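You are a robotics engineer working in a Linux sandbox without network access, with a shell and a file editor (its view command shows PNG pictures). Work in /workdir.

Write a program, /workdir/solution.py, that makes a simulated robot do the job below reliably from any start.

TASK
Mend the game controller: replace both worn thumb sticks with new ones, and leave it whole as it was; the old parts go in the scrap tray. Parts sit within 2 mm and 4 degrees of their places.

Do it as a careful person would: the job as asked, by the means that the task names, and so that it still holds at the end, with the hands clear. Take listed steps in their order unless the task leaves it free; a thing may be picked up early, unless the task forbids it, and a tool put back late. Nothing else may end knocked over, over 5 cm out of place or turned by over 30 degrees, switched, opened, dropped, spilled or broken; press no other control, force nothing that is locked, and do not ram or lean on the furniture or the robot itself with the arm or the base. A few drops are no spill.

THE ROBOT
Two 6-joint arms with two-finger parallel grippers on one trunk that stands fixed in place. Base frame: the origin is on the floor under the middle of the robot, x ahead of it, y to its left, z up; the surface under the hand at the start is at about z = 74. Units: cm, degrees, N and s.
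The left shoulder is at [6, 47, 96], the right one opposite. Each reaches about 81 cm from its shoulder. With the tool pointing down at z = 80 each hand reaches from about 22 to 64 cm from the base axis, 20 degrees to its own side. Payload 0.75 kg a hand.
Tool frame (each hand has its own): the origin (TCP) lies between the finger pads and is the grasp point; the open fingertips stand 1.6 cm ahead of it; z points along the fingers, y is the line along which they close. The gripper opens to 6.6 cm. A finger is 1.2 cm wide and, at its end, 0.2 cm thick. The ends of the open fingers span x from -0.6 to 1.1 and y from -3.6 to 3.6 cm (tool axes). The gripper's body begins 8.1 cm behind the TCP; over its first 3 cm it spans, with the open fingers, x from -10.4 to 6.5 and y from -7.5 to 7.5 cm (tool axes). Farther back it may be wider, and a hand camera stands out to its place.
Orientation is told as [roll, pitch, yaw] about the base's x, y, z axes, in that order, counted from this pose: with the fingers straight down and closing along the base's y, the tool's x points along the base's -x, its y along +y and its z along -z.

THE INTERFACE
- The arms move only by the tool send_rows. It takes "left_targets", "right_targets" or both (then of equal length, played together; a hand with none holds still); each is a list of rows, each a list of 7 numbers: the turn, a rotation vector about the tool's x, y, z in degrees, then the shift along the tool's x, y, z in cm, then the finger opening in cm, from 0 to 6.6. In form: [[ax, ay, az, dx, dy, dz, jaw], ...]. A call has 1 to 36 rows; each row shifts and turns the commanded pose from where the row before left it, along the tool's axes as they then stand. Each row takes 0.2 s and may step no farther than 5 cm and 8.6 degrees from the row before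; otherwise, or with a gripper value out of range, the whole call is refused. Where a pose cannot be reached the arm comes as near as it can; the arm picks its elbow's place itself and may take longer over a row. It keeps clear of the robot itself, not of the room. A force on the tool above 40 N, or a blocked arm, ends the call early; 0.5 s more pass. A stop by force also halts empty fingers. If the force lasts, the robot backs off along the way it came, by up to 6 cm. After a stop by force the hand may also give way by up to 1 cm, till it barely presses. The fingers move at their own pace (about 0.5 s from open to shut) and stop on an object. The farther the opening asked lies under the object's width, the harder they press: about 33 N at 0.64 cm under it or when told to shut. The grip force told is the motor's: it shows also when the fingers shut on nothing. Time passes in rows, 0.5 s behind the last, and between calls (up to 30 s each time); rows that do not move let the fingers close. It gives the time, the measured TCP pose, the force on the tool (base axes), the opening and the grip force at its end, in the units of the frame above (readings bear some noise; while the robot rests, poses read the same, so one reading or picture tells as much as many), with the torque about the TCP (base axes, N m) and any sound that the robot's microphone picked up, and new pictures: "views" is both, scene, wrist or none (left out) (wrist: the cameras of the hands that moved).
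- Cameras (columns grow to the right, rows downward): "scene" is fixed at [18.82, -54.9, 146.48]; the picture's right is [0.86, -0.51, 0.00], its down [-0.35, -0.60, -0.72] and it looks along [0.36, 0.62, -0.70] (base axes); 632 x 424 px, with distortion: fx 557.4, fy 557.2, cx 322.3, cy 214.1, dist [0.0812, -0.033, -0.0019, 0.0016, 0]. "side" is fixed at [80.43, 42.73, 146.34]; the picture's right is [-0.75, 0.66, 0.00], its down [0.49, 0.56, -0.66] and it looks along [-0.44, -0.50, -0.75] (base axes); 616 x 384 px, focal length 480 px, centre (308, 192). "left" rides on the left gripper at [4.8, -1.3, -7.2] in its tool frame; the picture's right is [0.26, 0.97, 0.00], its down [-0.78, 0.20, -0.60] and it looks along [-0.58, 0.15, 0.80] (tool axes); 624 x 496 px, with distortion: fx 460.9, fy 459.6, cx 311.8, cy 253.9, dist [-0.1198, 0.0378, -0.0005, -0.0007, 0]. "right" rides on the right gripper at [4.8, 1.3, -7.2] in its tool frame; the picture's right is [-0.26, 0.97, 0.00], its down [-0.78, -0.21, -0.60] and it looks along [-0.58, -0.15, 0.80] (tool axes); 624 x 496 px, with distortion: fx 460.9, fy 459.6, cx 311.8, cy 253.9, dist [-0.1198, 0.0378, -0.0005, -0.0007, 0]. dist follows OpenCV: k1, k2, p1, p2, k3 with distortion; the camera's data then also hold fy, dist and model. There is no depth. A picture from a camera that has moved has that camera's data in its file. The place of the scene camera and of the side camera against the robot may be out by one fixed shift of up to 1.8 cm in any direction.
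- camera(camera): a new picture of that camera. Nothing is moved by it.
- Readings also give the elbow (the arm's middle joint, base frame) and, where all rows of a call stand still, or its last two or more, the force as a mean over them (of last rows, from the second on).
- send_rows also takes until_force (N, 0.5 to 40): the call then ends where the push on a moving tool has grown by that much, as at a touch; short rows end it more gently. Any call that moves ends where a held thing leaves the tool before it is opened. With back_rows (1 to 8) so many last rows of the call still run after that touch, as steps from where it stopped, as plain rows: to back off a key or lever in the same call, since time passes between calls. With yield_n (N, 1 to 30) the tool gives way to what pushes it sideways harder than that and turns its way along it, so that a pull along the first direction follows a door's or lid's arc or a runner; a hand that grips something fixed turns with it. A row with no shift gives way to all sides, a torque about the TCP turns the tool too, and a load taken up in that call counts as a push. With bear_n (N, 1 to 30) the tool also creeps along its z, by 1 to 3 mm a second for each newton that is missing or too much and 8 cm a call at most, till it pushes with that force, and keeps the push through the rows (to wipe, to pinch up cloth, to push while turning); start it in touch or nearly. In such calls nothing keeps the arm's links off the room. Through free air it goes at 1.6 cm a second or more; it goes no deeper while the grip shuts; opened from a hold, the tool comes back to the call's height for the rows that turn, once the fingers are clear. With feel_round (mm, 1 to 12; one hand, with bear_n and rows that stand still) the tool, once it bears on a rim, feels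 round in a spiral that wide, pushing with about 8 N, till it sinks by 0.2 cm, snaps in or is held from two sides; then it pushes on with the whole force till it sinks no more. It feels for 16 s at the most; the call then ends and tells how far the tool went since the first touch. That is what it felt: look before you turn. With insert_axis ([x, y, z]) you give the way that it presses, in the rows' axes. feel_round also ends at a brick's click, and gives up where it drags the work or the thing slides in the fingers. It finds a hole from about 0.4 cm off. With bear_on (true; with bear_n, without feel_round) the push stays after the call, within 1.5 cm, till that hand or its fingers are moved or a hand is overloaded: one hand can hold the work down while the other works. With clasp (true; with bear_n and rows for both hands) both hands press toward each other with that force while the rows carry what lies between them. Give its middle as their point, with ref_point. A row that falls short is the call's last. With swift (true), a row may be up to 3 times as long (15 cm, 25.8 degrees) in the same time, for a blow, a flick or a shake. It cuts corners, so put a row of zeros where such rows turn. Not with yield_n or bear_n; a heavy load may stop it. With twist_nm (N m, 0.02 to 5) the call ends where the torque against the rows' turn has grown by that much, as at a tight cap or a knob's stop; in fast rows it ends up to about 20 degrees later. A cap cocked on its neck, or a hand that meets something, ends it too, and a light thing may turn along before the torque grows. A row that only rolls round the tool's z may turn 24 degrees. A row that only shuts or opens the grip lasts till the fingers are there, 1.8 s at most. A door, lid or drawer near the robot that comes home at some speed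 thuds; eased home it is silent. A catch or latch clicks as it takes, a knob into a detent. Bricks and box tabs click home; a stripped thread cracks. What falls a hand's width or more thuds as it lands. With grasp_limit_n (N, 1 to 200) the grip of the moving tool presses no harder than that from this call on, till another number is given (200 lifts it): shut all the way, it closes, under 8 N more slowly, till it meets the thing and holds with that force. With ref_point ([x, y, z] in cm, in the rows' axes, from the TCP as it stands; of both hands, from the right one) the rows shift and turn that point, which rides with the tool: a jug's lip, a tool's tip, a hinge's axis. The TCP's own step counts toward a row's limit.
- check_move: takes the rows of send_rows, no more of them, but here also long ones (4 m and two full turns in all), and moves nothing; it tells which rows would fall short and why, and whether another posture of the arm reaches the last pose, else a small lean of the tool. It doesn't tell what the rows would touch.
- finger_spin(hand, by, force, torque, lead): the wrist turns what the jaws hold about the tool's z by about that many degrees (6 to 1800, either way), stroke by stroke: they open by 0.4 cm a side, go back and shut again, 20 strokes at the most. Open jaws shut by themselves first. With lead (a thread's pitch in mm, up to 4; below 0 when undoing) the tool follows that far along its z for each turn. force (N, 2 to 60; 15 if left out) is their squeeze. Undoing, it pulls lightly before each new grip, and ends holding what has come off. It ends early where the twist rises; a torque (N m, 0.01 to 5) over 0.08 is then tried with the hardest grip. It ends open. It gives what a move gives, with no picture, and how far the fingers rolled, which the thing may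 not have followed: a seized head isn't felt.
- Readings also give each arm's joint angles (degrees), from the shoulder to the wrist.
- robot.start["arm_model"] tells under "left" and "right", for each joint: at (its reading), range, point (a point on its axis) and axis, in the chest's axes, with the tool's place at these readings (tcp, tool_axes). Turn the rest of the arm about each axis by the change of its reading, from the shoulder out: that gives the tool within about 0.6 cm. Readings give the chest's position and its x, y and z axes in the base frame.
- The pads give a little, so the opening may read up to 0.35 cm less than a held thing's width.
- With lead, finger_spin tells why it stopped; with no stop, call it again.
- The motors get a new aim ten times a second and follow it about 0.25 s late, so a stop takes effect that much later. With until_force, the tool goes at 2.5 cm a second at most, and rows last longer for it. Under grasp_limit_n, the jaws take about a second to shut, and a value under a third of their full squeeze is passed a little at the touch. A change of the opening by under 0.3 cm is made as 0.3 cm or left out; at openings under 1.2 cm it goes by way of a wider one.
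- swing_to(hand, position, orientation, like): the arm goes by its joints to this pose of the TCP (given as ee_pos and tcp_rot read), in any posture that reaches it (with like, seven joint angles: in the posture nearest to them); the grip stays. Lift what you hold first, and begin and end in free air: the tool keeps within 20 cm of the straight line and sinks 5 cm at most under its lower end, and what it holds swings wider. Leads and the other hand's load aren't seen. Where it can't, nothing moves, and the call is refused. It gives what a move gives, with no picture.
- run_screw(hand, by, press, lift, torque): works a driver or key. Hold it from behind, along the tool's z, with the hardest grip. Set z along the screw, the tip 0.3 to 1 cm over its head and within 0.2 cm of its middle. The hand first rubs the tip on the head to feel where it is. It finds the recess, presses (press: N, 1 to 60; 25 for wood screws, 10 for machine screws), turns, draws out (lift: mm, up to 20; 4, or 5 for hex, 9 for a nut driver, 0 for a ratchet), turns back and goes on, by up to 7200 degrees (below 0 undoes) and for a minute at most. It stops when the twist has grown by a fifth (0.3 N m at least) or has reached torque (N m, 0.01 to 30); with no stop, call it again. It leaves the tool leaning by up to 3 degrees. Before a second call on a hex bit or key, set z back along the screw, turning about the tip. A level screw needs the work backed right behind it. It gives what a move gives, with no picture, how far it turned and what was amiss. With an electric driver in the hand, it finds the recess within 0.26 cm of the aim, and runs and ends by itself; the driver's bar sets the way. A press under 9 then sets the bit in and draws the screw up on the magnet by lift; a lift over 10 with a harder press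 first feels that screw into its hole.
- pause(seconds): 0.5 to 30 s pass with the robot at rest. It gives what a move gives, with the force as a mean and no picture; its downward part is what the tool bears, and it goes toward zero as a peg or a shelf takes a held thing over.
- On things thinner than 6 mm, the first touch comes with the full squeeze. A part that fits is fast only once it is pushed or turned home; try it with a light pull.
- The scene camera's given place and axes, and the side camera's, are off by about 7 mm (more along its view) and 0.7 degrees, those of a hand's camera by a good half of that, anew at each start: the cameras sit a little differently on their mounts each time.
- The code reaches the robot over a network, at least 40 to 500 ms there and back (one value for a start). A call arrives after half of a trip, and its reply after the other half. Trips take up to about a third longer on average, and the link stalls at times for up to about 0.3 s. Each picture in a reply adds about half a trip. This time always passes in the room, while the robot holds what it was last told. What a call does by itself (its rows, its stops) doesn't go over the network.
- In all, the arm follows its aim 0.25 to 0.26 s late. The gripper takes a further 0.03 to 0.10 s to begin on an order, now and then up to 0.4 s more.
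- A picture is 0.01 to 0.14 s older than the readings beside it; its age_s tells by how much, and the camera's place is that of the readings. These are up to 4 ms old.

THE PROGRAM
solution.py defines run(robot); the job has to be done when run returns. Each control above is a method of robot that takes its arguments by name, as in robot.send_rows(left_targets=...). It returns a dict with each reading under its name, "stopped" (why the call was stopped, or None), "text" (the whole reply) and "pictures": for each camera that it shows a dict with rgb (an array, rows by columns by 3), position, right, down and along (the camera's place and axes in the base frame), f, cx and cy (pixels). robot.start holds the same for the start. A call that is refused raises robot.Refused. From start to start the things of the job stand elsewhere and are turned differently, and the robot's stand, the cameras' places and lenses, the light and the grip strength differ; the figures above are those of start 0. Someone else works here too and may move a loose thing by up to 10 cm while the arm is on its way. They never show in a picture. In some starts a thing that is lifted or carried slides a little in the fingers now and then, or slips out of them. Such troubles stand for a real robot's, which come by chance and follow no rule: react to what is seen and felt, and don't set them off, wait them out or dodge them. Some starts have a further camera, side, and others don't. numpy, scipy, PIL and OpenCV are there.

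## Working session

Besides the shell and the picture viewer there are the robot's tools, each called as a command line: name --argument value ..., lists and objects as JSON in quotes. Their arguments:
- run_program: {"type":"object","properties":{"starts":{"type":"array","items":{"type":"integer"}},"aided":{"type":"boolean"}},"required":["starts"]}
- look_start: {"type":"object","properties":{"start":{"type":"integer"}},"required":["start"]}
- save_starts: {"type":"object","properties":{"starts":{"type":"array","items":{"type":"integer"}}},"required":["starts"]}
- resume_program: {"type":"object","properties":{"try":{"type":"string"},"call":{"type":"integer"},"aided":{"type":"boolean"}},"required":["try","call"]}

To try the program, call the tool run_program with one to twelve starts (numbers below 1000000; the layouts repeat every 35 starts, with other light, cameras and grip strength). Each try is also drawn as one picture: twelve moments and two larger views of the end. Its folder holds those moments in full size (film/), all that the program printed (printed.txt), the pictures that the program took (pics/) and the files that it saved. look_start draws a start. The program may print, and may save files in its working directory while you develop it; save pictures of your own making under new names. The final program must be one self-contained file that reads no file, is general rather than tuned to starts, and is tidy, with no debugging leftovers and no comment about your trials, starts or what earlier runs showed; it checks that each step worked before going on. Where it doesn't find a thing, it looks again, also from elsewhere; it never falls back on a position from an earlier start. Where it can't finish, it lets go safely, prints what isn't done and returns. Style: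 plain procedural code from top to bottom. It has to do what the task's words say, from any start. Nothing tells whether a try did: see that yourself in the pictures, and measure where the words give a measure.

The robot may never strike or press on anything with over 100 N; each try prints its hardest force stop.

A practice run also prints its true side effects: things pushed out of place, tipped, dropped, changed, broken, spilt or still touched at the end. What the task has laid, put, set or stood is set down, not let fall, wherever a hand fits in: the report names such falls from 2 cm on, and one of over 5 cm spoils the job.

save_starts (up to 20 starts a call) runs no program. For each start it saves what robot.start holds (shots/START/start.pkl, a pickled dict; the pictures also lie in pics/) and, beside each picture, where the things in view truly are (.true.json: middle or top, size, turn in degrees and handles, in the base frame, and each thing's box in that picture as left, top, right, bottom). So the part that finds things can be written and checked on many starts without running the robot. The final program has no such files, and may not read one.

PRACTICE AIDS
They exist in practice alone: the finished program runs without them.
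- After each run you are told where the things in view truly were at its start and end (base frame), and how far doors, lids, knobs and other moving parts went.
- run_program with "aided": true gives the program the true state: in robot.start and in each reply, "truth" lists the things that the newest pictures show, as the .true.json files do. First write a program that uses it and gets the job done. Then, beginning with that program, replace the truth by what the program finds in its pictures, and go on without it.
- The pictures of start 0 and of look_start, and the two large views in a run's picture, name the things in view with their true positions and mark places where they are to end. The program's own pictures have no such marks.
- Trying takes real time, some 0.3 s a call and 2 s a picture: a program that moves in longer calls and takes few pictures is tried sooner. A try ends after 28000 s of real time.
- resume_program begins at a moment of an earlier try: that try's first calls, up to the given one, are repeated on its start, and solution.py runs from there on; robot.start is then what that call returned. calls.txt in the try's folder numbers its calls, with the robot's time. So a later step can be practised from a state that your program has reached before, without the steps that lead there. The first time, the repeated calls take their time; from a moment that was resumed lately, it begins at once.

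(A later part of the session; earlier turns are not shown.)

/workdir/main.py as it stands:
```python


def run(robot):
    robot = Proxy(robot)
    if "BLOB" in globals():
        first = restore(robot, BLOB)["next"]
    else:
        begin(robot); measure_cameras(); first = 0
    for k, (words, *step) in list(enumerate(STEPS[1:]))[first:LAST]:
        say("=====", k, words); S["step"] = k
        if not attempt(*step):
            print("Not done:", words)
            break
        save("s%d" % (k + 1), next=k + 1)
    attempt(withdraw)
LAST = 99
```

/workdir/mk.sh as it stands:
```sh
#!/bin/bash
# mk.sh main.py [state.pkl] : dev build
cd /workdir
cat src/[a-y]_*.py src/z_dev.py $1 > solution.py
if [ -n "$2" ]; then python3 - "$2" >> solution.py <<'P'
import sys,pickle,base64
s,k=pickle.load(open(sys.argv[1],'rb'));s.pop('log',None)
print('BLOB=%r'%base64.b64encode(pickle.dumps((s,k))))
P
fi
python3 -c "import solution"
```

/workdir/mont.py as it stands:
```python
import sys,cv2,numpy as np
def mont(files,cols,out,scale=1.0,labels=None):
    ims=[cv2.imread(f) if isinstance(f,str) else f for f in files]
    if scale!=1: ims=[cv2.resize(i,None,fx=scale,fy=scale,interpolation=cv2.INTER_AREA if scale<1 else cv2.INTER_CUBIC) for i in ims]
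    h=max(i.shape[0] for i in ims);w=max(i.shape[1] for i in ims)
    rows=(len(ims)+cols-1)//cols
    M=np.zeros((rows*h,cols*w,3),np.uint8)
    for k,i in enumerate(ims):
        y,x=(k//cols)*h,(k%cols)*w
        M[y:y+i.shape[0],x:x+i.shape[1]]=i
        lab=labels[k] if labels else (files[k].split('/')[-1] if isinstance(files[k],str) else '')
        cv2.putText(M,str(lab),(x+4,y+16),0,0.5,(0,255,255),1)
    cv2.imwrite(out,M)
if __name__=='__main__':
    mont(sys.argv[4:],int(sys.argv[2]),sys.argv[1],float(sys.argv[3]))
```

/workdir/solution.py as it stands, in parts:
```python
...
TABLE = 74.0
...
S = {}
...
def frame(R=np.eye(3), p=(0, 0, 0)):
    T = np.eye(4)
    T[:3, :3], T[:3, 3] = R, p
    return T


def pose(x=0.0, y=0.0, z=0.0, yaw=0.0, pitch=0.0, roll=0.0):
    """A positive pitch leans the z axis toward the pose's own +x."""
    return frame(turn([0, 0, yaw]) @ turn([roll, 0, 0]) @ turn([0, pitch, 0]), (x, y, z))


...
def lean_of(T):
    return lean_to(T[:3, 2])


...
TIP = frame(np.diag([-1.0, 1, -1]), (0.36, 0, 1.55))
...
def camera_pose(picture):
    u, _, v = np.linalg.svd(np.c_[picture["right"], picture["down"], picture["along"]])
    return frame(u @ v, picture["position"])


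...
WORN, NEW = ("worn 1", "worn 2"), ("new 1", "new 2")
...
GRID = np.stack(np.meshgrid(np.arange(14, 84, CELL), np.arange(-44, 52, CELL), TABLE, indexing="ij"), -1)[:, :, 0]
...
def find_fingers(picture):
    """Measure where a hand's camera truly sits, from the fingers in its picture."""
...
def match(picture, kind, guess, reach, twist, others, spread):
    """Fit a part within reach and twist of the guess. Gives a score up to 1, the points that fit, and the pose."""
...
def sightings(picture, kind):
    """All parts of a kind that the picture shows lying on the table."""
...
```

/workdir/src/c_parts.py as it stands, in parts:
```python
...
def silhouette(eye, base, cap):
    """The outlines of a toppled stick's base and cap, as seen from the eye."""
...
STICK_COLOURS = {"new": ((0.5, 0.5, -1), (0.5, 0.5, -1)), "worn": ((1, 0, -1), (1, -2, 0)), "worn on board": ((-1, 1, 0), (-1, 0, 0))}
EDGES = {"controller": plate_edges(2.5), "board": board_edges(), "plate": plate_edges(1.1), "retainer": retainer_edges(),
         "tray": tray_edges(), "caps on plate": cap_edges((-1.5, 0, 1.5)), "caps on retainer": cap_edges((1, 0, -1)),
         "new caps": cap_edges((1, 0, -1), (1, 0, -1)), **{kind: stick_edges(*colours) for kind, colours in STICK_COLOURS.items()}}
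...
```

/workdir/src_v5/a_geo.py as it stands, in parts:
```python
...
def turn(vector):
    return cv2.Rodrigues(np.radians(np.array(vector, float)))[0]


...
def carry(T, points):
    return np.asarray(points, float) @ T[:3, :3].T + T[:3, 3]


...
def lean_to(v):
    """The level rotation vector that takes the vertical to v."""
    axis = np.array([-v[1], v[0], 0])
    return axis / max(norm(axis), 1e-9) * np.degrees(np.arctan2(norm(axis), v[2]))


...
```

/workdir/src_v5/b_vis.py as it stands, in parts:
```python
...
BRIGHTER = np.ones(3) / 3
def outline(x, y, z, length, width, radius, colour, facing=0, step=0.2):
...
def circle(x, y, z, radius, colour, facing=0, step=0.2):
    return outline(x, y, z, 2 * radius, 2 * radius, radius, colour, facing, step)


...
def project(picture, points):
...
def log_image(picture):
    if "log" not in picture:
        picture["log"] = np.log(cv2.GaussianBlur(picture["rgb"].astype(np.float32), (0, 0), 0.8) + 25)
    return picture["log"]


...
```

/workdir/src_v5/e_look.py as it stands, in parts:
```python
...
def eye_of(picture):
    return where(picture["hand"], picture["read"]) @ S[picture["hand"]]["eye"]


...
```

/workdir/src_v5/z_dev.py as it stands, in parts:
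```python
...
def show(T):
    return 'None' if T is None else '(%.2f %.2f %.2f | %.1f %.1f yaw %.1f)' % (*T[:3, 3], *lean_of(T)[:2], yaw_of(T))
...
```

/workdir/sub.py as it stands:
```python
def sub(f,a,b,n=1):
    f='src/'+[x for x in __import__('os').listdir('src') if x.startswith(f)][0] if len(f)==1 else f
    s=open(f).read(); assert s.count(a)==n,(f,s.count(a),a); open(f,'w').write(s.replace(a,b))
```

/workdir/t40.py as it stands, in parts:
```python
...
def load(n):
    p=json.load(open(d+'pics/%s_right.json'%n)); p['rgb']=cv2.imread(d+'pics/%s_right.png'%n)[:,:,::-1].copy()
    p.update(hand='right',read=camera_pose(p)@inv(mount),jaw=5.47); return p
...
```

View /workdir/v/a.png

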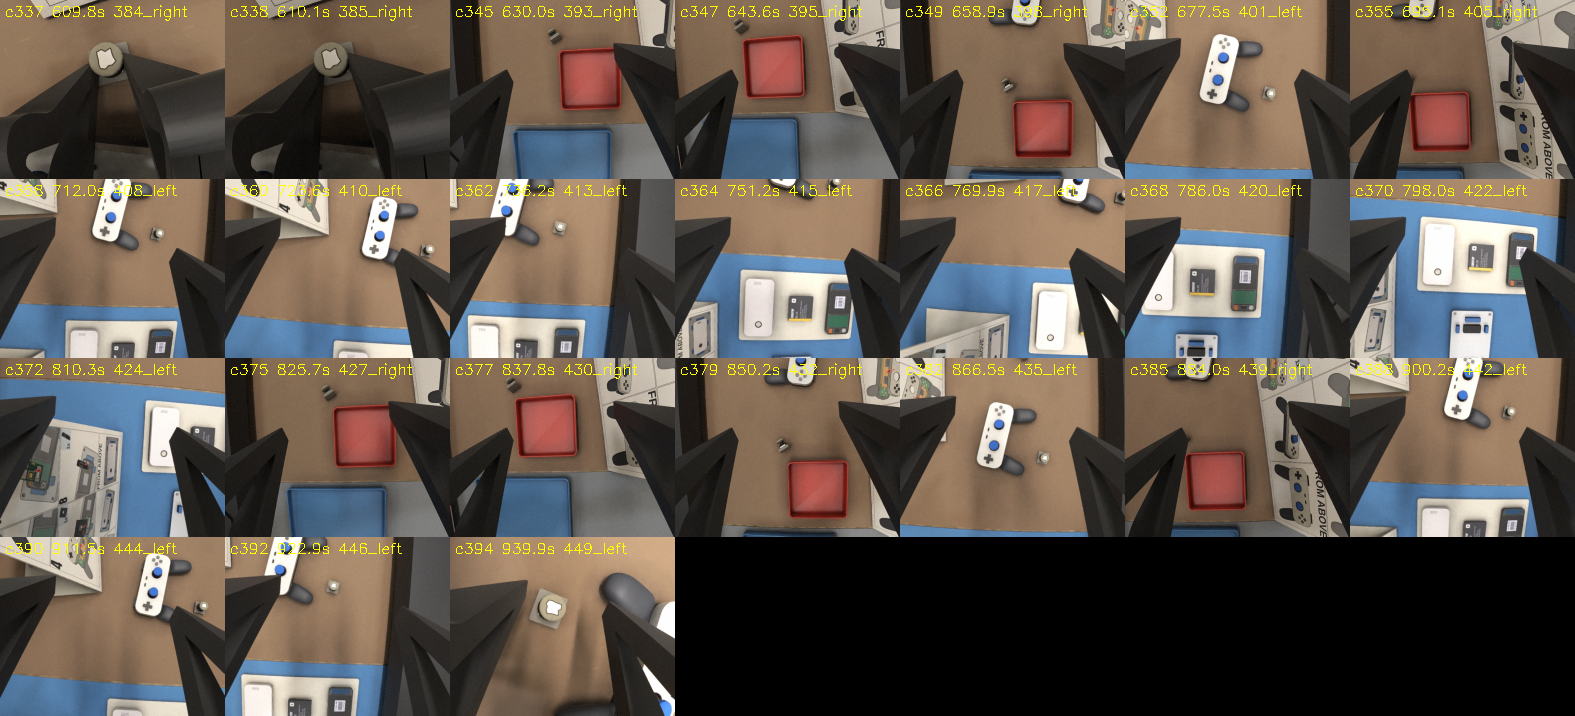

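```bash
cd /workdir && cat runs/059_start242/pics/393_right.json | head -c 900; echo; grep -n "def fallen_parts" -A16 src/e_look.py; python3 - <<'E'
import cv2,numpy as np
from mont import mont
ims=[]
for n,(u,v) in (('393_right',(290,98)),('395_right',(185,75)),('398_right',(298,238)),('466_right',(298,243))):
    im=cv2.imread(f'runs/059_start242/pics/{n}.png')
    ims.append(cv2.resize(cv2.convertScaleAbs(im[v-45:v+45,u-45:u+45],alpha=1.8),None,fx=4,fy=4,interpolation=cv2.INTER_CUBIC))
mont(ims,4,'v/a.png')
E
```

```text
{"position": [42.16, -25.97, 112.21], "right": [0.9878, -0.0529, -0.1464], "down": [-0.0402, -0.9953, 0.0882], "along": [-0.1505, -0.0812, -0.9852], "f": 460.9, "cx": 311.8, "cy": 253.9, "fy": 459.6, "dist": [-0.1198, 0.0378, -0.0005, -0.0007, 0], "model": "radial", "age_s": 0.032}
97:def fallen_parts(picture, kind, x, y, yaw, others):
98-    """A list of the part that has fallen near x, y, however it has come to lie. It is empty if none is there."""
99-    if kind in STICK_COLOURS:
100-        attitudes = [pose(z=z, yaw=a) for z in (0, 2) for a in range(0, 90, 15)]
101-        attitudes += [pose(z=2, yaw=a, pitch=25) @ pose(yaw=b) for a in range(0, 360, 60) for b in (0, 30, 60)]
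102-        attitudes += [pose(z=1.8, yaw=a, pitch=100) for a in range(0, 360, 15)]
103-        attitudes += [pose(z=z, yaw=a, pitch=180) for z in (2.4, 3.8) for a in range(40, 130, 15)]
104-    else:
105-        lies = ((0, 0, 0), (2.5, 0, 0), (1.5, 14, 0), (1.5, -14, 0), (1, 0, 24), (1, 0, -24))
106-        attitudes = [pose(0, 0, z, yaw + a, pitch, roll) for z, pitch, roll in lies for a in range(-48, 49, 8)]
107-    score, _, T = best_match(picture, kind, pose(x, y, TABLE) @ attitudes, 7, 0, others, (15, 15, 15, 3, 3, 1))
108-    say("   FALLEN", kind, "%.2f" % score, show(T)); truth(kind[:3], "face", r=S["truth"]); keep(picture, kind, x, y, yaw, others)  #DEV
109-    return [T] if score > 0.7 and T[0, 3] < S["far"][cells(T[None, :3, 3])[1]] else []
110-
111-
112-def look(picture, kind, guess, reach=0.4, twist=0, **options):
113-    """Find a part near the guess, searching wider if need be. Gives None if it is not there."""
```

View /workdir/v/a.png

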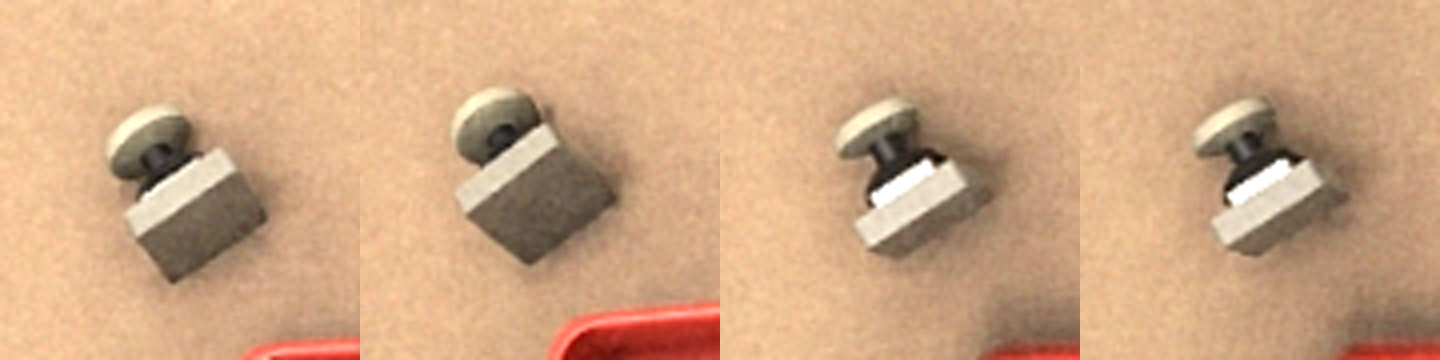

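```bash
cd /workdir && ./mk.sh main.py && ls runs/*/fallen*.pkl | cut -d/ -f2 | uniq -c; ls runs/036_start124/fall_* | wc -l; cat > off.py <<'E'
# offline helpers: rebuild a program picture from a run's pics folder
import json,cv2,glob,numpy as np
import solution as P
from solution import *
MOUNT={h:frame(np.c_[r,d,a],p) for h,(p,r,d,a) in dict(left=([4.8,-1.3,-7.2],[0.26,0.97,0],[-0.78,0.2,-0.6],[-0.58,0.15,0.8]),right=([4.8,1.3,-7.2],[-0.26,0.97,0],[-0.78,-0.21,-0.6],[-0.58,-0.15,0.8])).items()}
for h in MOUNT:
    u,_,v=np.linalg.svd(MOUNT[h][:3,:3]);MOUNT[h][:3,:3]=u@v
def pic(d,n,jaw=6.6):
    f=glob.glob(f'{d}/pics/{n:03d}_*.png')[0];hand=f[:-4].split('_')[-1]
    p=json.load(open(f[:-4]+'.json'));p['rgb']=cv2.imread(f)[:,:,::-1].copy()
    return dict(p,hand=hand,jaw=jaw,read=camera_pose(p)@inv(MOUNT[hand])@TIP)
def setup(d):
    S.update(left={},right={},lying={},fitted={"plate","retainer",*NEW},far=np.full(GRID.shape[1],70.),offline=True,quiet=True,truth={},fallen=set())
    for n,h in ((1,'left'),(2,'right')):
        S[h]['tilt']=np.eye(3);S[h]['eye'],q=find_fingers(pic(d,n))
E
cat > t50.py <<'E'
from off import *
import time
d='runs/059_start242';setup(d)
for n in (393,395,398):
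    p=pic(d,n); print('tray',[show(T) for T in sightings(p,'tray')], lean_of(frame(S['right']['tilt'])))
for n,x,y in ((393,38,-17),(395,38,-17),(398,40,-10),(466,40,-10)):
    p=pic(d,n);t=time.time()
    r=[match(p,'worn',pose(x,y,TABLE)@pose(z=1.8,yaw=a,pitch=100),7,0,[],(15,15,15,3,3,1)) for a in range(0,360,15)]
    r.sort(key=lambda m:-m[0]);print(n,[('%.2f'%m[0],m[1],show(m[2])) for m in r[:2]],time.time()-t)
E
python3 t50.py
```

```text
      8 037_start127
      5 037_start128
     48 037_start129
      8 048_start131
      1 049_start137
      1 056_start224
      4 057_start201
      4 058_start201
28
tray ['(43.49 -27.06 74.41 | 0.7 1.1 yaw 89.6)'] [-0.93 -1.44  0.  ]
tray ['(43.66 -27.02 74.53 | 0.1 -0.0 yaw 179.6)'] [-1.03 -1.4   0.  ]
tray ['(43.44 -28.68 74.83 | 1.8 0.2 yaw 89.7)'] [-3.22 -1.59  0.  ]
393 [('0.47', 57, '(35.78 -17.33 80.50 | 82.2 48.7 yaw -59.2)'), ('0.47', 59, '(38.17 -21.19 80.50 | -75.7 -43.5 yaw 120.0)')] 5.399198055267334
395 [('0.50', 62, '(37.37 -17.81 81.94 | 93.3 55.5 yaw -59.1)'), ('0.44', 55, '(34.61 -15.79 74.91 | 86.4 60.6 yaw -57.2)')] 5.7592432498931885
398 [('0.46', 55, '(35.65 -16.88 73.86 | 104.6 16.9 yaw -78.6)'), ('0.44', 52, '(34.88 -17.38 72.92 | 82.5 50.9 yaw -56.0)')] 5.695497989654541
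466 [('0.49', 58, '(35.57 -16.82 74.49 | 101.9 25.1 yaw -78.8)'), ('0.46', 56, '(35.68 -16.86 73.92 | 104.6 16.5 yaw -79.6)')] 6.395283460617065
```

```bash
cd /workdir && cat > t51.py <<'E'
from off import *
import time,pickle,sys
def likeness(picture, distance, gain):
    size = min(int(4 * picture["f"] / distance), 127) * 2 + 1
    d = log_image(picture) - np.log(cv2.medianBlur(picture["rgb"], size) + np.float32(25))
    d = d + gain * (d - d.mean(2, keepdims=True))
    return dict(picture, log=-np.repeat(norm(d, axis=2, keepdims=True), 3, 2))
d='runs/059_start242';setup(d)
for n in (393,395):sightings(pic(d,n),'tray')
P.STICK_COLOURS['any']=(BRIGHTER,BRIGHTER);EDGES['any']=EDGES['worn'];P.is_blue=lambda *a:False
from mont import mont
ims=[]
for gain in (1,3):
  for n,x,y in ((393,38,-17),(395,38,-17),(398,40,-10),(466,40,-10)):
    p=likeness(pic(d,n),38,gain);t=time.time()
    ims.append(np.uint8(np.clip(255+200*p['log'],0,255))[:300,100:450])
    r=[match(p,'any',pose(x,y,TABLE)@pose(z=1.8,yaw=a,pitch=100),7,0,[],(15,15,15,3,3,1)) for a in range(0,360,15)]
    r.sort(key=lambda m:-m[0]);print(gain,n,[('%.2f'%m[0],m[1],show(m[2])) for m in r[:2]])
mont(ims,4,'v/a.png')
E
python3 t51.py
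```

```text
1 393 [('0.91', 113, '(36.55 -17.92 74.15 | -80.1 -46.4 yaw 120.7)'), ('0.90', 114, '(36.50 -17.85 73.83 | -82.0 -44.0 yaw 118.0)')]
1 395 [('0.87', 102, '(36.06 -17.42 73.64 | -80.2 -49.2 yaw 121.5)'), ('0.84', 107, '(36.09 -17.49 73.80 | -82.8 -43.7 yaw 116.9)')]
1 398 [('0.76', 91, '(35.39 -16.65 73.11 | 88.4 50.2 yaw -62.6)'), ('0.70', 83, '(35.28 -16.73 71.91 | 80.9 57.8 yaw -55.3)')]
1 466 [('0.72', 85, '(35.30 -16.78 70.03 | 90.7 40.2 yaw -64.5)'), ('0.69', 82, '(35.14 -16.82 70.80 | 86.4 50.1 yaw -60.0)')]
3 393 [('0.89', 114, '(36.53 -17.86 73.87 | -78.7 -48.6 yaw 122.4)'), ('0.89', 110, '(36.52 -17.89 73.95 | -80.0 -46.1 yaw 120.6)')]
3 395 [('0.80', 103, '(36.10 -17.49 73.80 | -82.2 -43.4 yaw 117.1)'), ('0.76', 89, '(36.90 -17.90 76.18 | -87.2 -57.4 yaw 125.1)')]
3 398 [('0.79', 94, '(35.31 -16.71 72.39 | 85.9 51.4 yaw -61.2)'), ('0.64', 75, '(35.27 -16.73 71.65 | 80.1 57.7 yaw -54.1)')]
3 466 [('0.68', 81, '(35.17 -16.80 71.00 | 85.7 49.8 yaw -59.8)'), ('0.61', 74, '(36.51 -17.06 73.43 | 86.1 -51.1 yaw -121.0)')]
```

View /workdir/v/a.png

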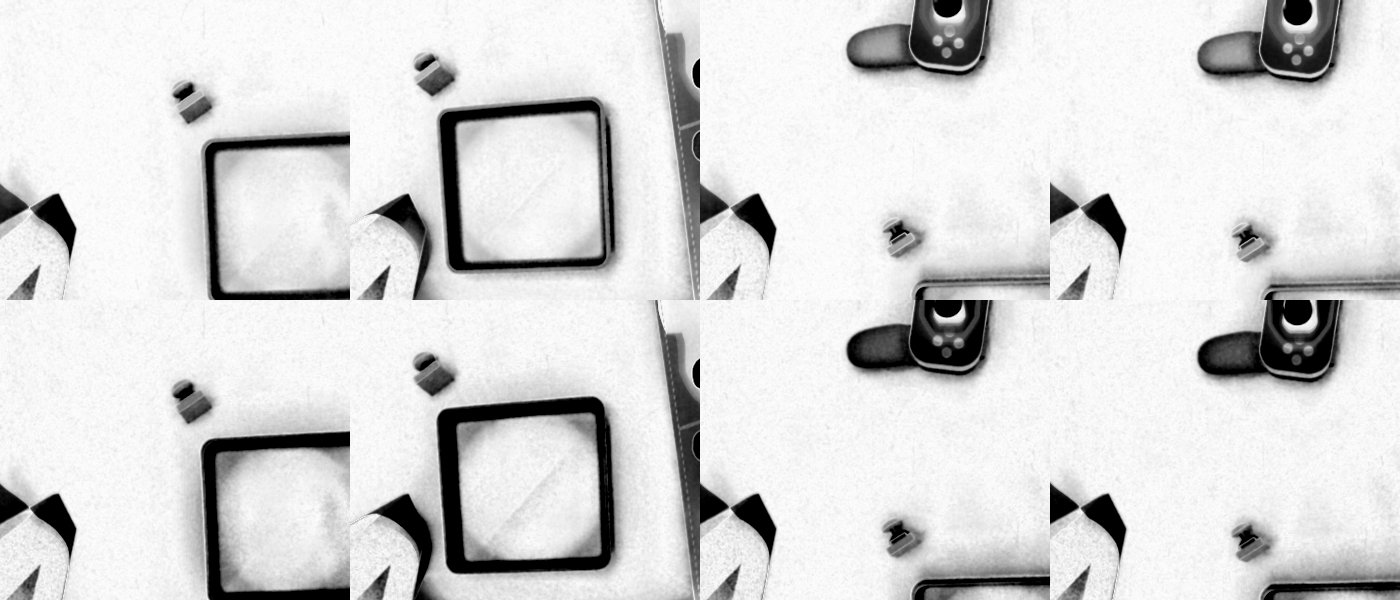

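```bash
cd /workdir && python3 - <<'E'
import pickle,glob,numpy as np
np.set_printoptions(precision=1,suppress=True)
for f in sorted(glob.glob('runs/036_start124/fall_*'))+sorted(glob.glob('runs/0[34]*/fallen*.pkl')):
    o=pickle.load(open(f,'rb'));tr=o[-1]
    tr=tr if isinstance(tr,list) else tr.get('truth',[]) if tr else []
    st=[(t['name'][:4],t['centre'],t.get('tilt'),t['yaw']) for t in tr if 'thumb' in t['name'] and (t.get('tilt') or 0)>20]
    if st: print(f[5:],o[0]['hand'][0],'z%.0f'%o[1][2,3],*st)
E
ls runs/037_start12[789]/see*worn*.jpg | wc -l; grep -c "" runs/037_start12[789]/log.txt
```

```text
036_start124/fall_10_1.pkl l z112 ('new ', [40.9, 17.3, 75.3], 180, -28.0) ('new ', [53.9, 24.0, 75.1], 100, -38.0)
036_start124/fall_10_2.pkl l z112 ('new ', [40.9, 17.3, 75.3], 180, -28.0) ('new ', [53.9, 24.0, 75.1], 100, -38.0)
036_start124/fall_11_1.pkl l z112 ('new ', [40.9, 17.3, 75.3], 180, -28.0) ('new ', [53.9, 24.0, 75.1], 100, -38.0)
036_start124/fall_11_2.pkl l z112 ('new ', [40.9, 17.3, 75.3], 180, -28.0) ('new ', [53.9, 24.0, 75.1], 100, -38.0)
036_start124/fall_12_1.pkl l z112 ('new ', [40.9, 17.3, 75.3], 180, -28.0) ('new ', [53.9, 24.0, 75.1], 100, -38.0)
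036_start124/fall_12_2.pkl l z112 ('new ', [40.9, 17.3, 75.3], 180, -28.0) ('new ', [53.9, 24.0, 75.1], 100, -38.0)
036_start124/fall_13_1.pkl l z112 ('new ', [40.9, 17.3, 75.3], 180, -28.0) ('new ', [53.9, 24.0, 75.1], 100, -38.0)
036_start124/fall_13_2.pkl l z112 ('new ', [40.9, 17.3, 75.3], 180, -28.0) ('new ', [53.9, 24.0, 75.1], 100, -38.0)
036_start124/fall_2_2.pkl l z112 ('new ', [41.2, 17.5, 75.3], 180, -26.0)
036_start124/fall_3_1.pkl l z112 ('new ', [41.2, 17.5, 75.3], 180, -26.0)
036_start124/fall_3_2.pkl l z112 ('new ', [41.2, 17.4, 75.3], 180, -24.0)
036_start124/fall_4_1.pkl l z112 ('new ', [41.2, 17.4, 75.3], 180, -24.0)
036_start124/fall_4_2.pkl l z112 ('new ', [41.2, 17.4, 75.3], 180, -23.0)
036_start124/fall_5_1.pkl l z113 ('new ', [41.2, 17.4, 75.3], 180, -23.0)
036_start124/fall_5_2.pkl l z112 ('new ', [41.2, 17.3, 75.3], 180, -24.0)
036_start124/fall_6_1.pkl l z112 ('new ', [41.2, 17.3, 75.3], 180, -24.0)
036_start124/fall_6_2.pkl l z113 ('new ', [41.2, 17.3, 75.3], 180, -23.0)
036_start124/fall_7_1.pkl l z112 ('new ', [41.2, 17.3, 75.3], 180, -23.0)
036_start124/fall_7_2.pkl l z112 ('new ', [41.1, 17.3, 75.3], 180, -24.0)
036_start124/fall_8_1.pkl l z112 ('new ', [41.1, 17.3, 75.3], 180, -24.0)
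036_start124/fall_8_2.pkl l z112 ('new ', [40.9, 17.3, 75.3], 180, -28.0) ('new ', [53.9, 24.0, 75.1], 100, -38.0)
036_start124/fall_9_1.pkl l z112 ('new ', [40.9, 17.3, 75.3], 180, -28.0) ('new ', [53.9, 24.0, 75.1], 100, -38.0)
036_start124/fall_9_2.pkl l z112 ('new ', [40.9, 17.3, 75.3], 180, -28.0) ('new ', [53.9, 24.0, 75.1], 100, -38.0)
037_start129/fallen03.pkl l z113 ('worn', [49.3, 4.8, 75.1], 100, -106.0)
037_start129/fallen04.pkl l z113 ('new ', [49.2, 8.5, 75.1], 103, 123.0) ('worn', [49.8, 3.9, 75.1], 100, -103.0)
037_start129/fallen05.pkl l z113 ('new ', [48.8, 11.3, 75.1], 103, 74.0) ('worn', [49.8, 3.9, 75.1], 100, -103.0)
037_start129/fallen06.pkl l z113 ('new ', [48.8, 11.3, 75.1], 103, 75.0) ('worn', [49.8, 3.9, 75.1], 100, -103.0)
037_start129/fallen07.pkl l z113 ('new ', [49.0, 11.7, 75.1], 103, 76.0) ('worn', [49.8, 3.9, 75.1], 100, -103.0)
037_start129/fallen08.pkl l z113 ('new ', [48.7, 11.7, 75.1], 103, 75.0) ('worn', [49.8, 3.9, 75.1], 100, -103.0)
037_start129/fallen09.pkl l z113 ('new ', [48.6, 11.6, 75.1], 103, 75.0) ('worn', [49.8, 3.9, 75.1], 100, -103.0)
037_start129/fallen10.pkl l z113 ('new ', [48.4, 11.5, 75.1], 103, 75.0) ('worn', [49.8, 3.9, 75.1], 100, -103.0)
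037_start129/fallen11.pkl l z113 ('new ', [48.5, 11.5, 75.1], 103, 75.0) ('worn', [49.8, 3.9, 75.1], 100, -103.0)
037_start129/fallen12.pkl l z113 ('new ', [48.7, 11.2, 75.1], 103, 75.0) ('worn', [49.8, 3.9, 75.1], 100, -103.0)
037_start129/fallen13.pkl l z113 ('new ', [48.7, 11.4, 75.1], 103, 74.0) ('worn', [49.8, 3.9, 75.1], 100, -103.0)
037_start129/fallen14.pkl l z113 ('new ', [48.7, 11.5, 75.1], 103, 74.0) ('worn', [49.8, 3.9, 75.1], 100, -103.0)
037_start129/fallen15.pkl l z113 ('new ', [48.8, 11.6, 75.1], 103, 75.0) ('worn', [49.8, 3.9, 75.1], 100, -103.0)
037_start129/fallen16.pkl l z113 ('new ', [48.8, 11.5, 75.1], 103, 76.0) ('worn', [49.8, 3.9, 75.1], 100, -103.0)
037_start129/fallen17.pkl l z113 ('new ', [48.7, 11.7, 75.1], 103, 76.0) ('worn', [49.8, 3.9, 75.1], 100, -103.0)
037_start129/fallen18.pkl l z113 ('new ', [48.9, 11.4, 75.1], 103, 77.0) ('worn', [49.8, 3.9, 75.1], 100, -103.0)
037_start129/fallen19.pkl l z113 ('new ', [48.7, 11.6, 75.1], 103, 75.0) ('worn', [49.8, 3.9, 75.1], 100, -103.0)
037_start129/fallen20.pkl l z113 ('new ', [48.7, 11.5, 75.1], 103, 75.0) ('worn', [49.8, 3.9, 75.1], 100, -103.0)
037_start129/fallen21.pkl l z113 ('new ', [48.8, 11.5, 75.1], 103, 75.0) ('worn', [49.8, 3.9, 75.1], 100, -103.0)
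037_start129/fallen22.pkl l z113 ('new ', [48.7, 11.4, 75.1], 103, 75.0) ('worn', [49.8, 3.9, 75.1], 100, -103.0)
037_start129/fallen23.pkl l z113 ('new ', [48.8, 11.5, 75.1], 103, 74.0) ('worn', [49.8, 3.9, 75.1], 100, -103.0)
037_start129/fallen24.pkl l z113 ('new ', [48.7, 11.6, 75.1], 103, 75.0) ('worn', [49.8, 3.9, 75.1], 100, -103.0)
037_start129/fallen25.pkl l z113 ('new ', [48.7, 11.5, 75.1], 103, 75.0) ('worn', [49.8, 3.9, 75.1], 100, -103.0)
037_start129/fallen26.pkl l z113 ('new ', [49.0, 11.2, 75.1], 103, 76.0) ('worn', [49.8, 3.9, 75.1], 100, -103.0)
037_start129/fallen27.pkl l z113 ('new ', [48.7, 11.3, 75.1], 103, 76.0) ('worn', [49.8, 3.9, 75.1], 100, -103.0)
037_start129/fallen28.pkl l z113 ('new ', [48.7, 11.6, 75.1], 103, 76.0) ('worn', [49.8, 3.9, 75.1], 100, -103.0)
037_start129/fallen29.pkl l z113 ('new ', [49.0, 11.3, 75.1], 103, 75.0) ('worn', [49.8, 3.9, 75.1], 100, -103.0)
037_start129/fallen30.pkl l z113 ('new ', [49.0, 11.2, 75.1], 103, 75.0) ('worn', [49.8, 3.9, 75.1], 100, -103.0)
037_start129/fallen31.pkl l z113 ('new ', [49.0, 11.5, 75.1], 103, 75.0) ('worn', [49.8, 3.9, 75.1], 100, -103.0)
037_start129/fallen32.pkl l z113 ('new ', [48.5, 11.6, 75.1], 103, 75.0) ('worn', [49.8, 3.9, 75.1], 100, -103.0)
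037_start129/fallen33.pkl l z113 ('new ', [48.9, 11.3, 75.1], 103, 75.0) ('worn', [49.8, 3.9, 75.1], 100, -103.0)
037_start129/fallen34.pkl l z113 ('new ', [49.0, 11.8, 75.1], 103, 74.0) ('worn', [49.8, 3.9, 75.1], 100, -103.0)
037_start129/fallen35.pkl l z113 ('new ', [48.8, 11.4, 75.1], 103, 76.0) ('worn', [49.8, 3.9, 75.1], 100, -103.0)
037_start129/fallen36.pkl l z113 ('new ', [48.8, 11.4, 75.1], 103, 74.0) ('worn', [49.8, 3.9, 75.1], 100, -103.0)
037_start129/fallen37.pkl l z113 ('new ', [48.6, 11.7, 75.1], 103, 75.0) ('worn', [49.8, 3.9, 75.1], 100, -103.0)
037_start129/fallen38.pkl l z113 ('new ', [48.9, 11.5, 75.1], 103, 75.0) ('worn', [49.8, 3.9, 75.1], 100, -103.0)
037_start129/fallen39.pkl l z113 ('new ', [49.2, 11.4, 75.1], 103, 76.0) ('worn', [49.8, 3.9, 75.1], 100, -103.0)
037_start129/fallen40.pkl l z113 ('worn', [49.8, 3.9, 75.1], 100, -103.0)
037_start129/fallen41.pkl l z113 ('worn', [49.8, 3.9, 75.1], 100, -103.0)
037_start129/fallen42.pkl l z113 ('worn', [49.8, 3.9, 75.1], 100, -103.0)
037_start129/fallen43.pkl l z113 ('worn', [49.8, 3.9, 75.1], 100, -103.0)
037_start129/fallen44.pkl l z113 ('worn', [49.8, 3.9, 75.1], 100, -103.0)
037_start129/fallen45.pkl l z112 ('new ', [57.6, 25.5, 75.1], 103, 74.0) ('worn', [49.8, 3.9, 75.1], 100, -103.0)
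037_start129/fallen46.pkl l z113 ('worn', [49.8, 3.9, 75.1], 100, -103.0)
037_start129/fallen47.pkl l z113 ('worn', [49.8, 3.9, 75.1], 100, -103.0)
037_start129/fallen48.pkl l z112 ('worn', [49.8, 3.9, 75.1], 100, -103.0)
540
runs/037_start127/log.txt:493
runs/037_start128/log.txt:1194
runs/037_start129/log.txt:3357
```

```bash
cd /workdir && cp -r src src_v6
grep -n "def match" -A45 src/e_look.py | grep -n DEV; grep -n "def search" -A32 src/*.py | grep DEV; python3 - <<'E'
from sub import sub
sub('c','''    """The outlines of a toppled stick's base and cap, as seen from the eye."""
    across = turn(lean_to(eye - (0, 0, 1)))[:, :2]
    pieces = [np.concatenate([outline(0, 0, z, size, size, radius, colour, step=0.1) for z in heights])
              for heights, size, radius, colour in (((0, 0.5), 2.5, 0.15, base), ((2.07, 2.39), 1.84, 0.92, cap))]
''','''    """The outlines of a toppled stick's base, dome and cap, as seen from the eye."""
    across = turn(lean_to(eye - (0, 0, 1)))[:, :2]
    pieces = [np.concatenate([outline(0, 0, z, 2.5, 2.5, 0.15, base, step=0.1) for z in (0, 0.5)]),
              np.concatenate([circle(0, 0, z, radius, BRIGHTER, step=0.1) for z, radius in DOME]),
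              np.concatenate([circle(0, 0, z, radius, cap, step=0.1) for z, radius in CAP])]
''')
sub('c','''DIAMOND = ((0.8, 0), (-0.8, 0), (0, 0.8), (0, -0.8))
''','''DIAMOND = ((0.8, 0), (-0.8, 0), (0, 0.8), (0, -0.8))

# The heights and radii of a stick's dome and cap.
DOME = ((0.45, 0.8), (0.8, 0.85), (1.15, 0.72), (1.45, 0.35))
CAP = ((2.07, 0.92), (2.39, 0.92))
''')
E
cat > t52.py <<'E'
from off import *
from mont import mont
import pickle
def likeness(picture, distance, gain=1):
    size = min(int(4 * picture["f"] / distance), 127) * 2 + 1
    d = log_image(picture) - np.log(cv2.medianBlur(picture["rgb"], size) + np.float32(25))
    d = d + gain * (d - d.mean(2, keepdims=True))
    return dict(picture, log=-np.repeat(norm(d, axis=2, keepdims=True), 3, 2))
def draw(p,T,E,z=5,r=42):
    Tc=inv(eye_of(p))@T;c=project(p,carry(Tc,[(0,0,1.2)]))[0].astype(int)
    im=cv2.resize(cv2.convertScaleAbs(cv2.getRectSubPix(p['rgb'][:,:,::-1].copy(),(2*r+1,2*r+1),(float(c[0]),float(c[1]))),alpha=150/np.median(p['rgb'])),None,fx=z,fy=z,interpolation=cv2.INTER_CUBIC)
    for u,v in (project(p,carry(Tc,E[:,:3]))-c+r+0.5)*z: cv2.circle(im,(int(u),int(v)),1,(0,255,0),-1)
    return im
if __name__=='__main__':
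    d='runs/059_start242';setup(d)
    for n in (393,395):sightings(pic(d,n),'tray')
    P.STICK_COLOURS['any']=(BRIGHTER,BRIGHTER);EDGES['any']=EDGES['worn'];P.is_blue=lambda *a:False
    ims=[]
    for n,x,y in ((393,36,-17),(395,36,-17),(398,36,-17),(466,36,-17)):
        p=likeness(pic(d,n),38)
        r=[match(p,'any',pose(x,y,TABLE)@pose(z=1.4,yaw=a,pitch=100),3,0,[],(15,15,15,3,3,1)) for a in range(0,360,15)]
        r.sort(key=lambda m:-m[0]);print(n,[('%.2f'%m[0],m[1],show(m[2])) for m in r[:2]])
        T=max((m for m in r if m[2][1,2]>0.5),key=lambda m:m[0])[2]
        ims.append(draw(p,T,silhouette((inv(T)@eye_of(p))[:3,3],BRIGHTER,BRIGHTER),4))
    mont(ims,4,'v/a.png')
E
./mk.sh main.py; python3 t52.py; ls runs/037_start129/see*new.jpg | sed -n '30,36p'; grep -n "GRASPED new.* 2\.[2-7]" runs/037_start129/log.txt | head -3
```

```text
22:70-    shown(picture, kind, edges, T, solids, own, fits, reach)  #DEV
393 [('0.77', 101, '(36.52 -17.82 73.84 | -80.8 -47.2 yaw 120.4)'), ('0.76', 99, '(36.52 -17.81 73.86 | -79.7 -50.4 yaw 122.6)')]
395 [('0.89', 98, '(36.05 -17.41 73.61 | -80.3 -49.6 yaw 121.6)'), ('0.87', 101, '(36.04 -17.43 73.65 | -81.9 -46.1 yaw 118.6)')]
398 [('0.69', 97, '(35.59 -16.43 74.87 | 84.0 46.3 yaw -64.5)'), ('0.64', 88, '(36.35 -18.72 74.15 | -84.1 -47.3 yaw 119.0)')]
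466 [('0.62', 85, '(34.71 -18.29 64.20 | -81.8 -47.1 yaw 122.4)'), ('0.60', 83, '(35.41 -16.49 75.12 | 82.2 47.6 yaw -60.7)')]
runs/037_start129/see476_new.jpg
runs/037_start129/see477_new.jpg
runs/037_start129/see478_new.jpg
runs/037_start129/see479_new.jpg
runs/037_start129/see480_new.jpg
runs/037_start129/see481_new.jpg
runs/037_start129/see482_new.jpg
2443:   GRASPED new 1 2.32 (0.32 -0.13 0.13 | -0.2 -72.1 yaw -0.4)
```

View /workdir/v/a.png

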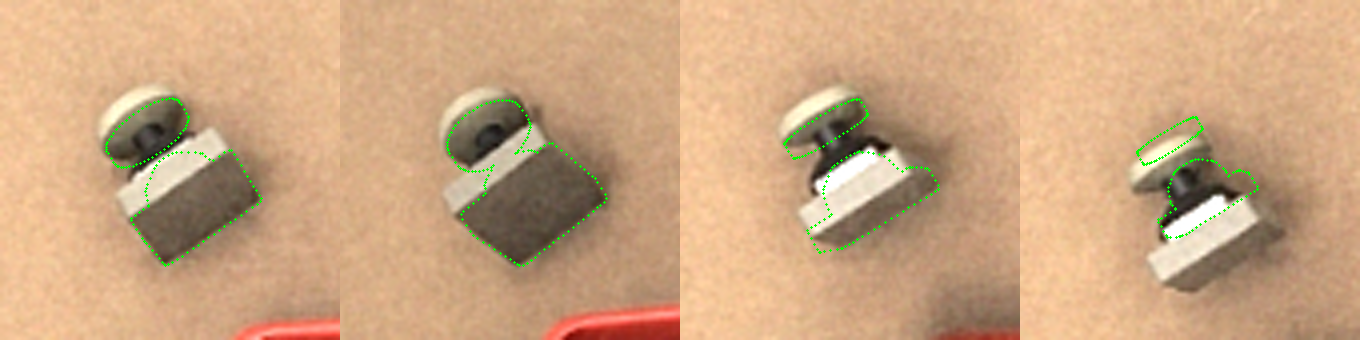

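```bash
cd /workdir && ls && diff -r src src_v6
```

```text
ba.py
dev.py
dv.py
e1.py
e10.py
e11.py
e12.py
e13.py
e14.py
e2.py
e20.py
e3.py
e4.py
e5.py
e6.py
e7.py
e8.py
e9.py
endv.py
fin.sh
final_v1.py
final_v2.py
hold.pkl
lay.py
lg.sh
lib11.py
log.txt
m2.py
m224.py
m3.py
m4.py
m5.py
m6.py
main.py
main_job.py
md.py
mg.py
mh.py
mk.sh
mk2.py
mont.py
mot0.py
o0.txt
o1.txt
off.py
pics
pv.py
rows0.pkl
rows1.pkl
runs
shots
sm.py
solution.py
src
src_v1
src_v2
src_v3
src_v4
src_v5
src_v6
start0
sub.py
summ.py
t1.py
t10.py
t11.py
t12.py
t13.py
t14.py
t15.py
t16.py
t17.py
t18.py
t19.py
t2.py
t20.py
t21.py
t22.py
t23.py
t24.py
t25.py
t26.py
t27.py
t28.py
t29.py
t3.py
t30.py
t31.py
t32.py
t33.py
t34.py
t4.py
t40.py
t41.py
t42.py
t43.py
t5.py
t50.py
t51.py
t52.py
t6.py
t7.py
t8.py
t9.py
tmp8.pkl
v
v.txt
vis0.py
worn.pkl
diff -r src/c_parts.py src_v6/c_parts.py
14,17d13
< # The heights and radii of a stick's dome and cap.
< DOME = ((0.45, 0.8), (0.8, 0.85), (1.15, 0.72), (1.45, 0.35))
< CAP = ((2.07, 0.92), (2.39, 0.92))
< 
51c47
<     """The outlines of a toppled stick's base, dome and cap, as seen from the eye."""
---
>     """The outlines of a toppled stick's base and cap, as seen from the eye."""
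53,55c49,50
<     pieces = [np.concatenate([outline(0, 0, z, 2.5, 2.5, 0.15, base, step=0.1) for z in (0, 0.5)]),
<               np.concatenate([circle(0, 0, z, radius, BRIGHTER, step=0.1) for z, radius in DOME]),
<               np.concatenate([circle(0, 0, z, radius, cap, step=0.1) for z, radius in CAP])]
---
>     pieces = [np.concatenate([outline(0, 0, z, size, size, radius, colour, step=0.1) for z in heights])
>               for heights, size, radius, colour in (((0, 0.5), 2.5, 0.15, base), ((2.07, 2.39), 1.84, 0.92, cap))]
```

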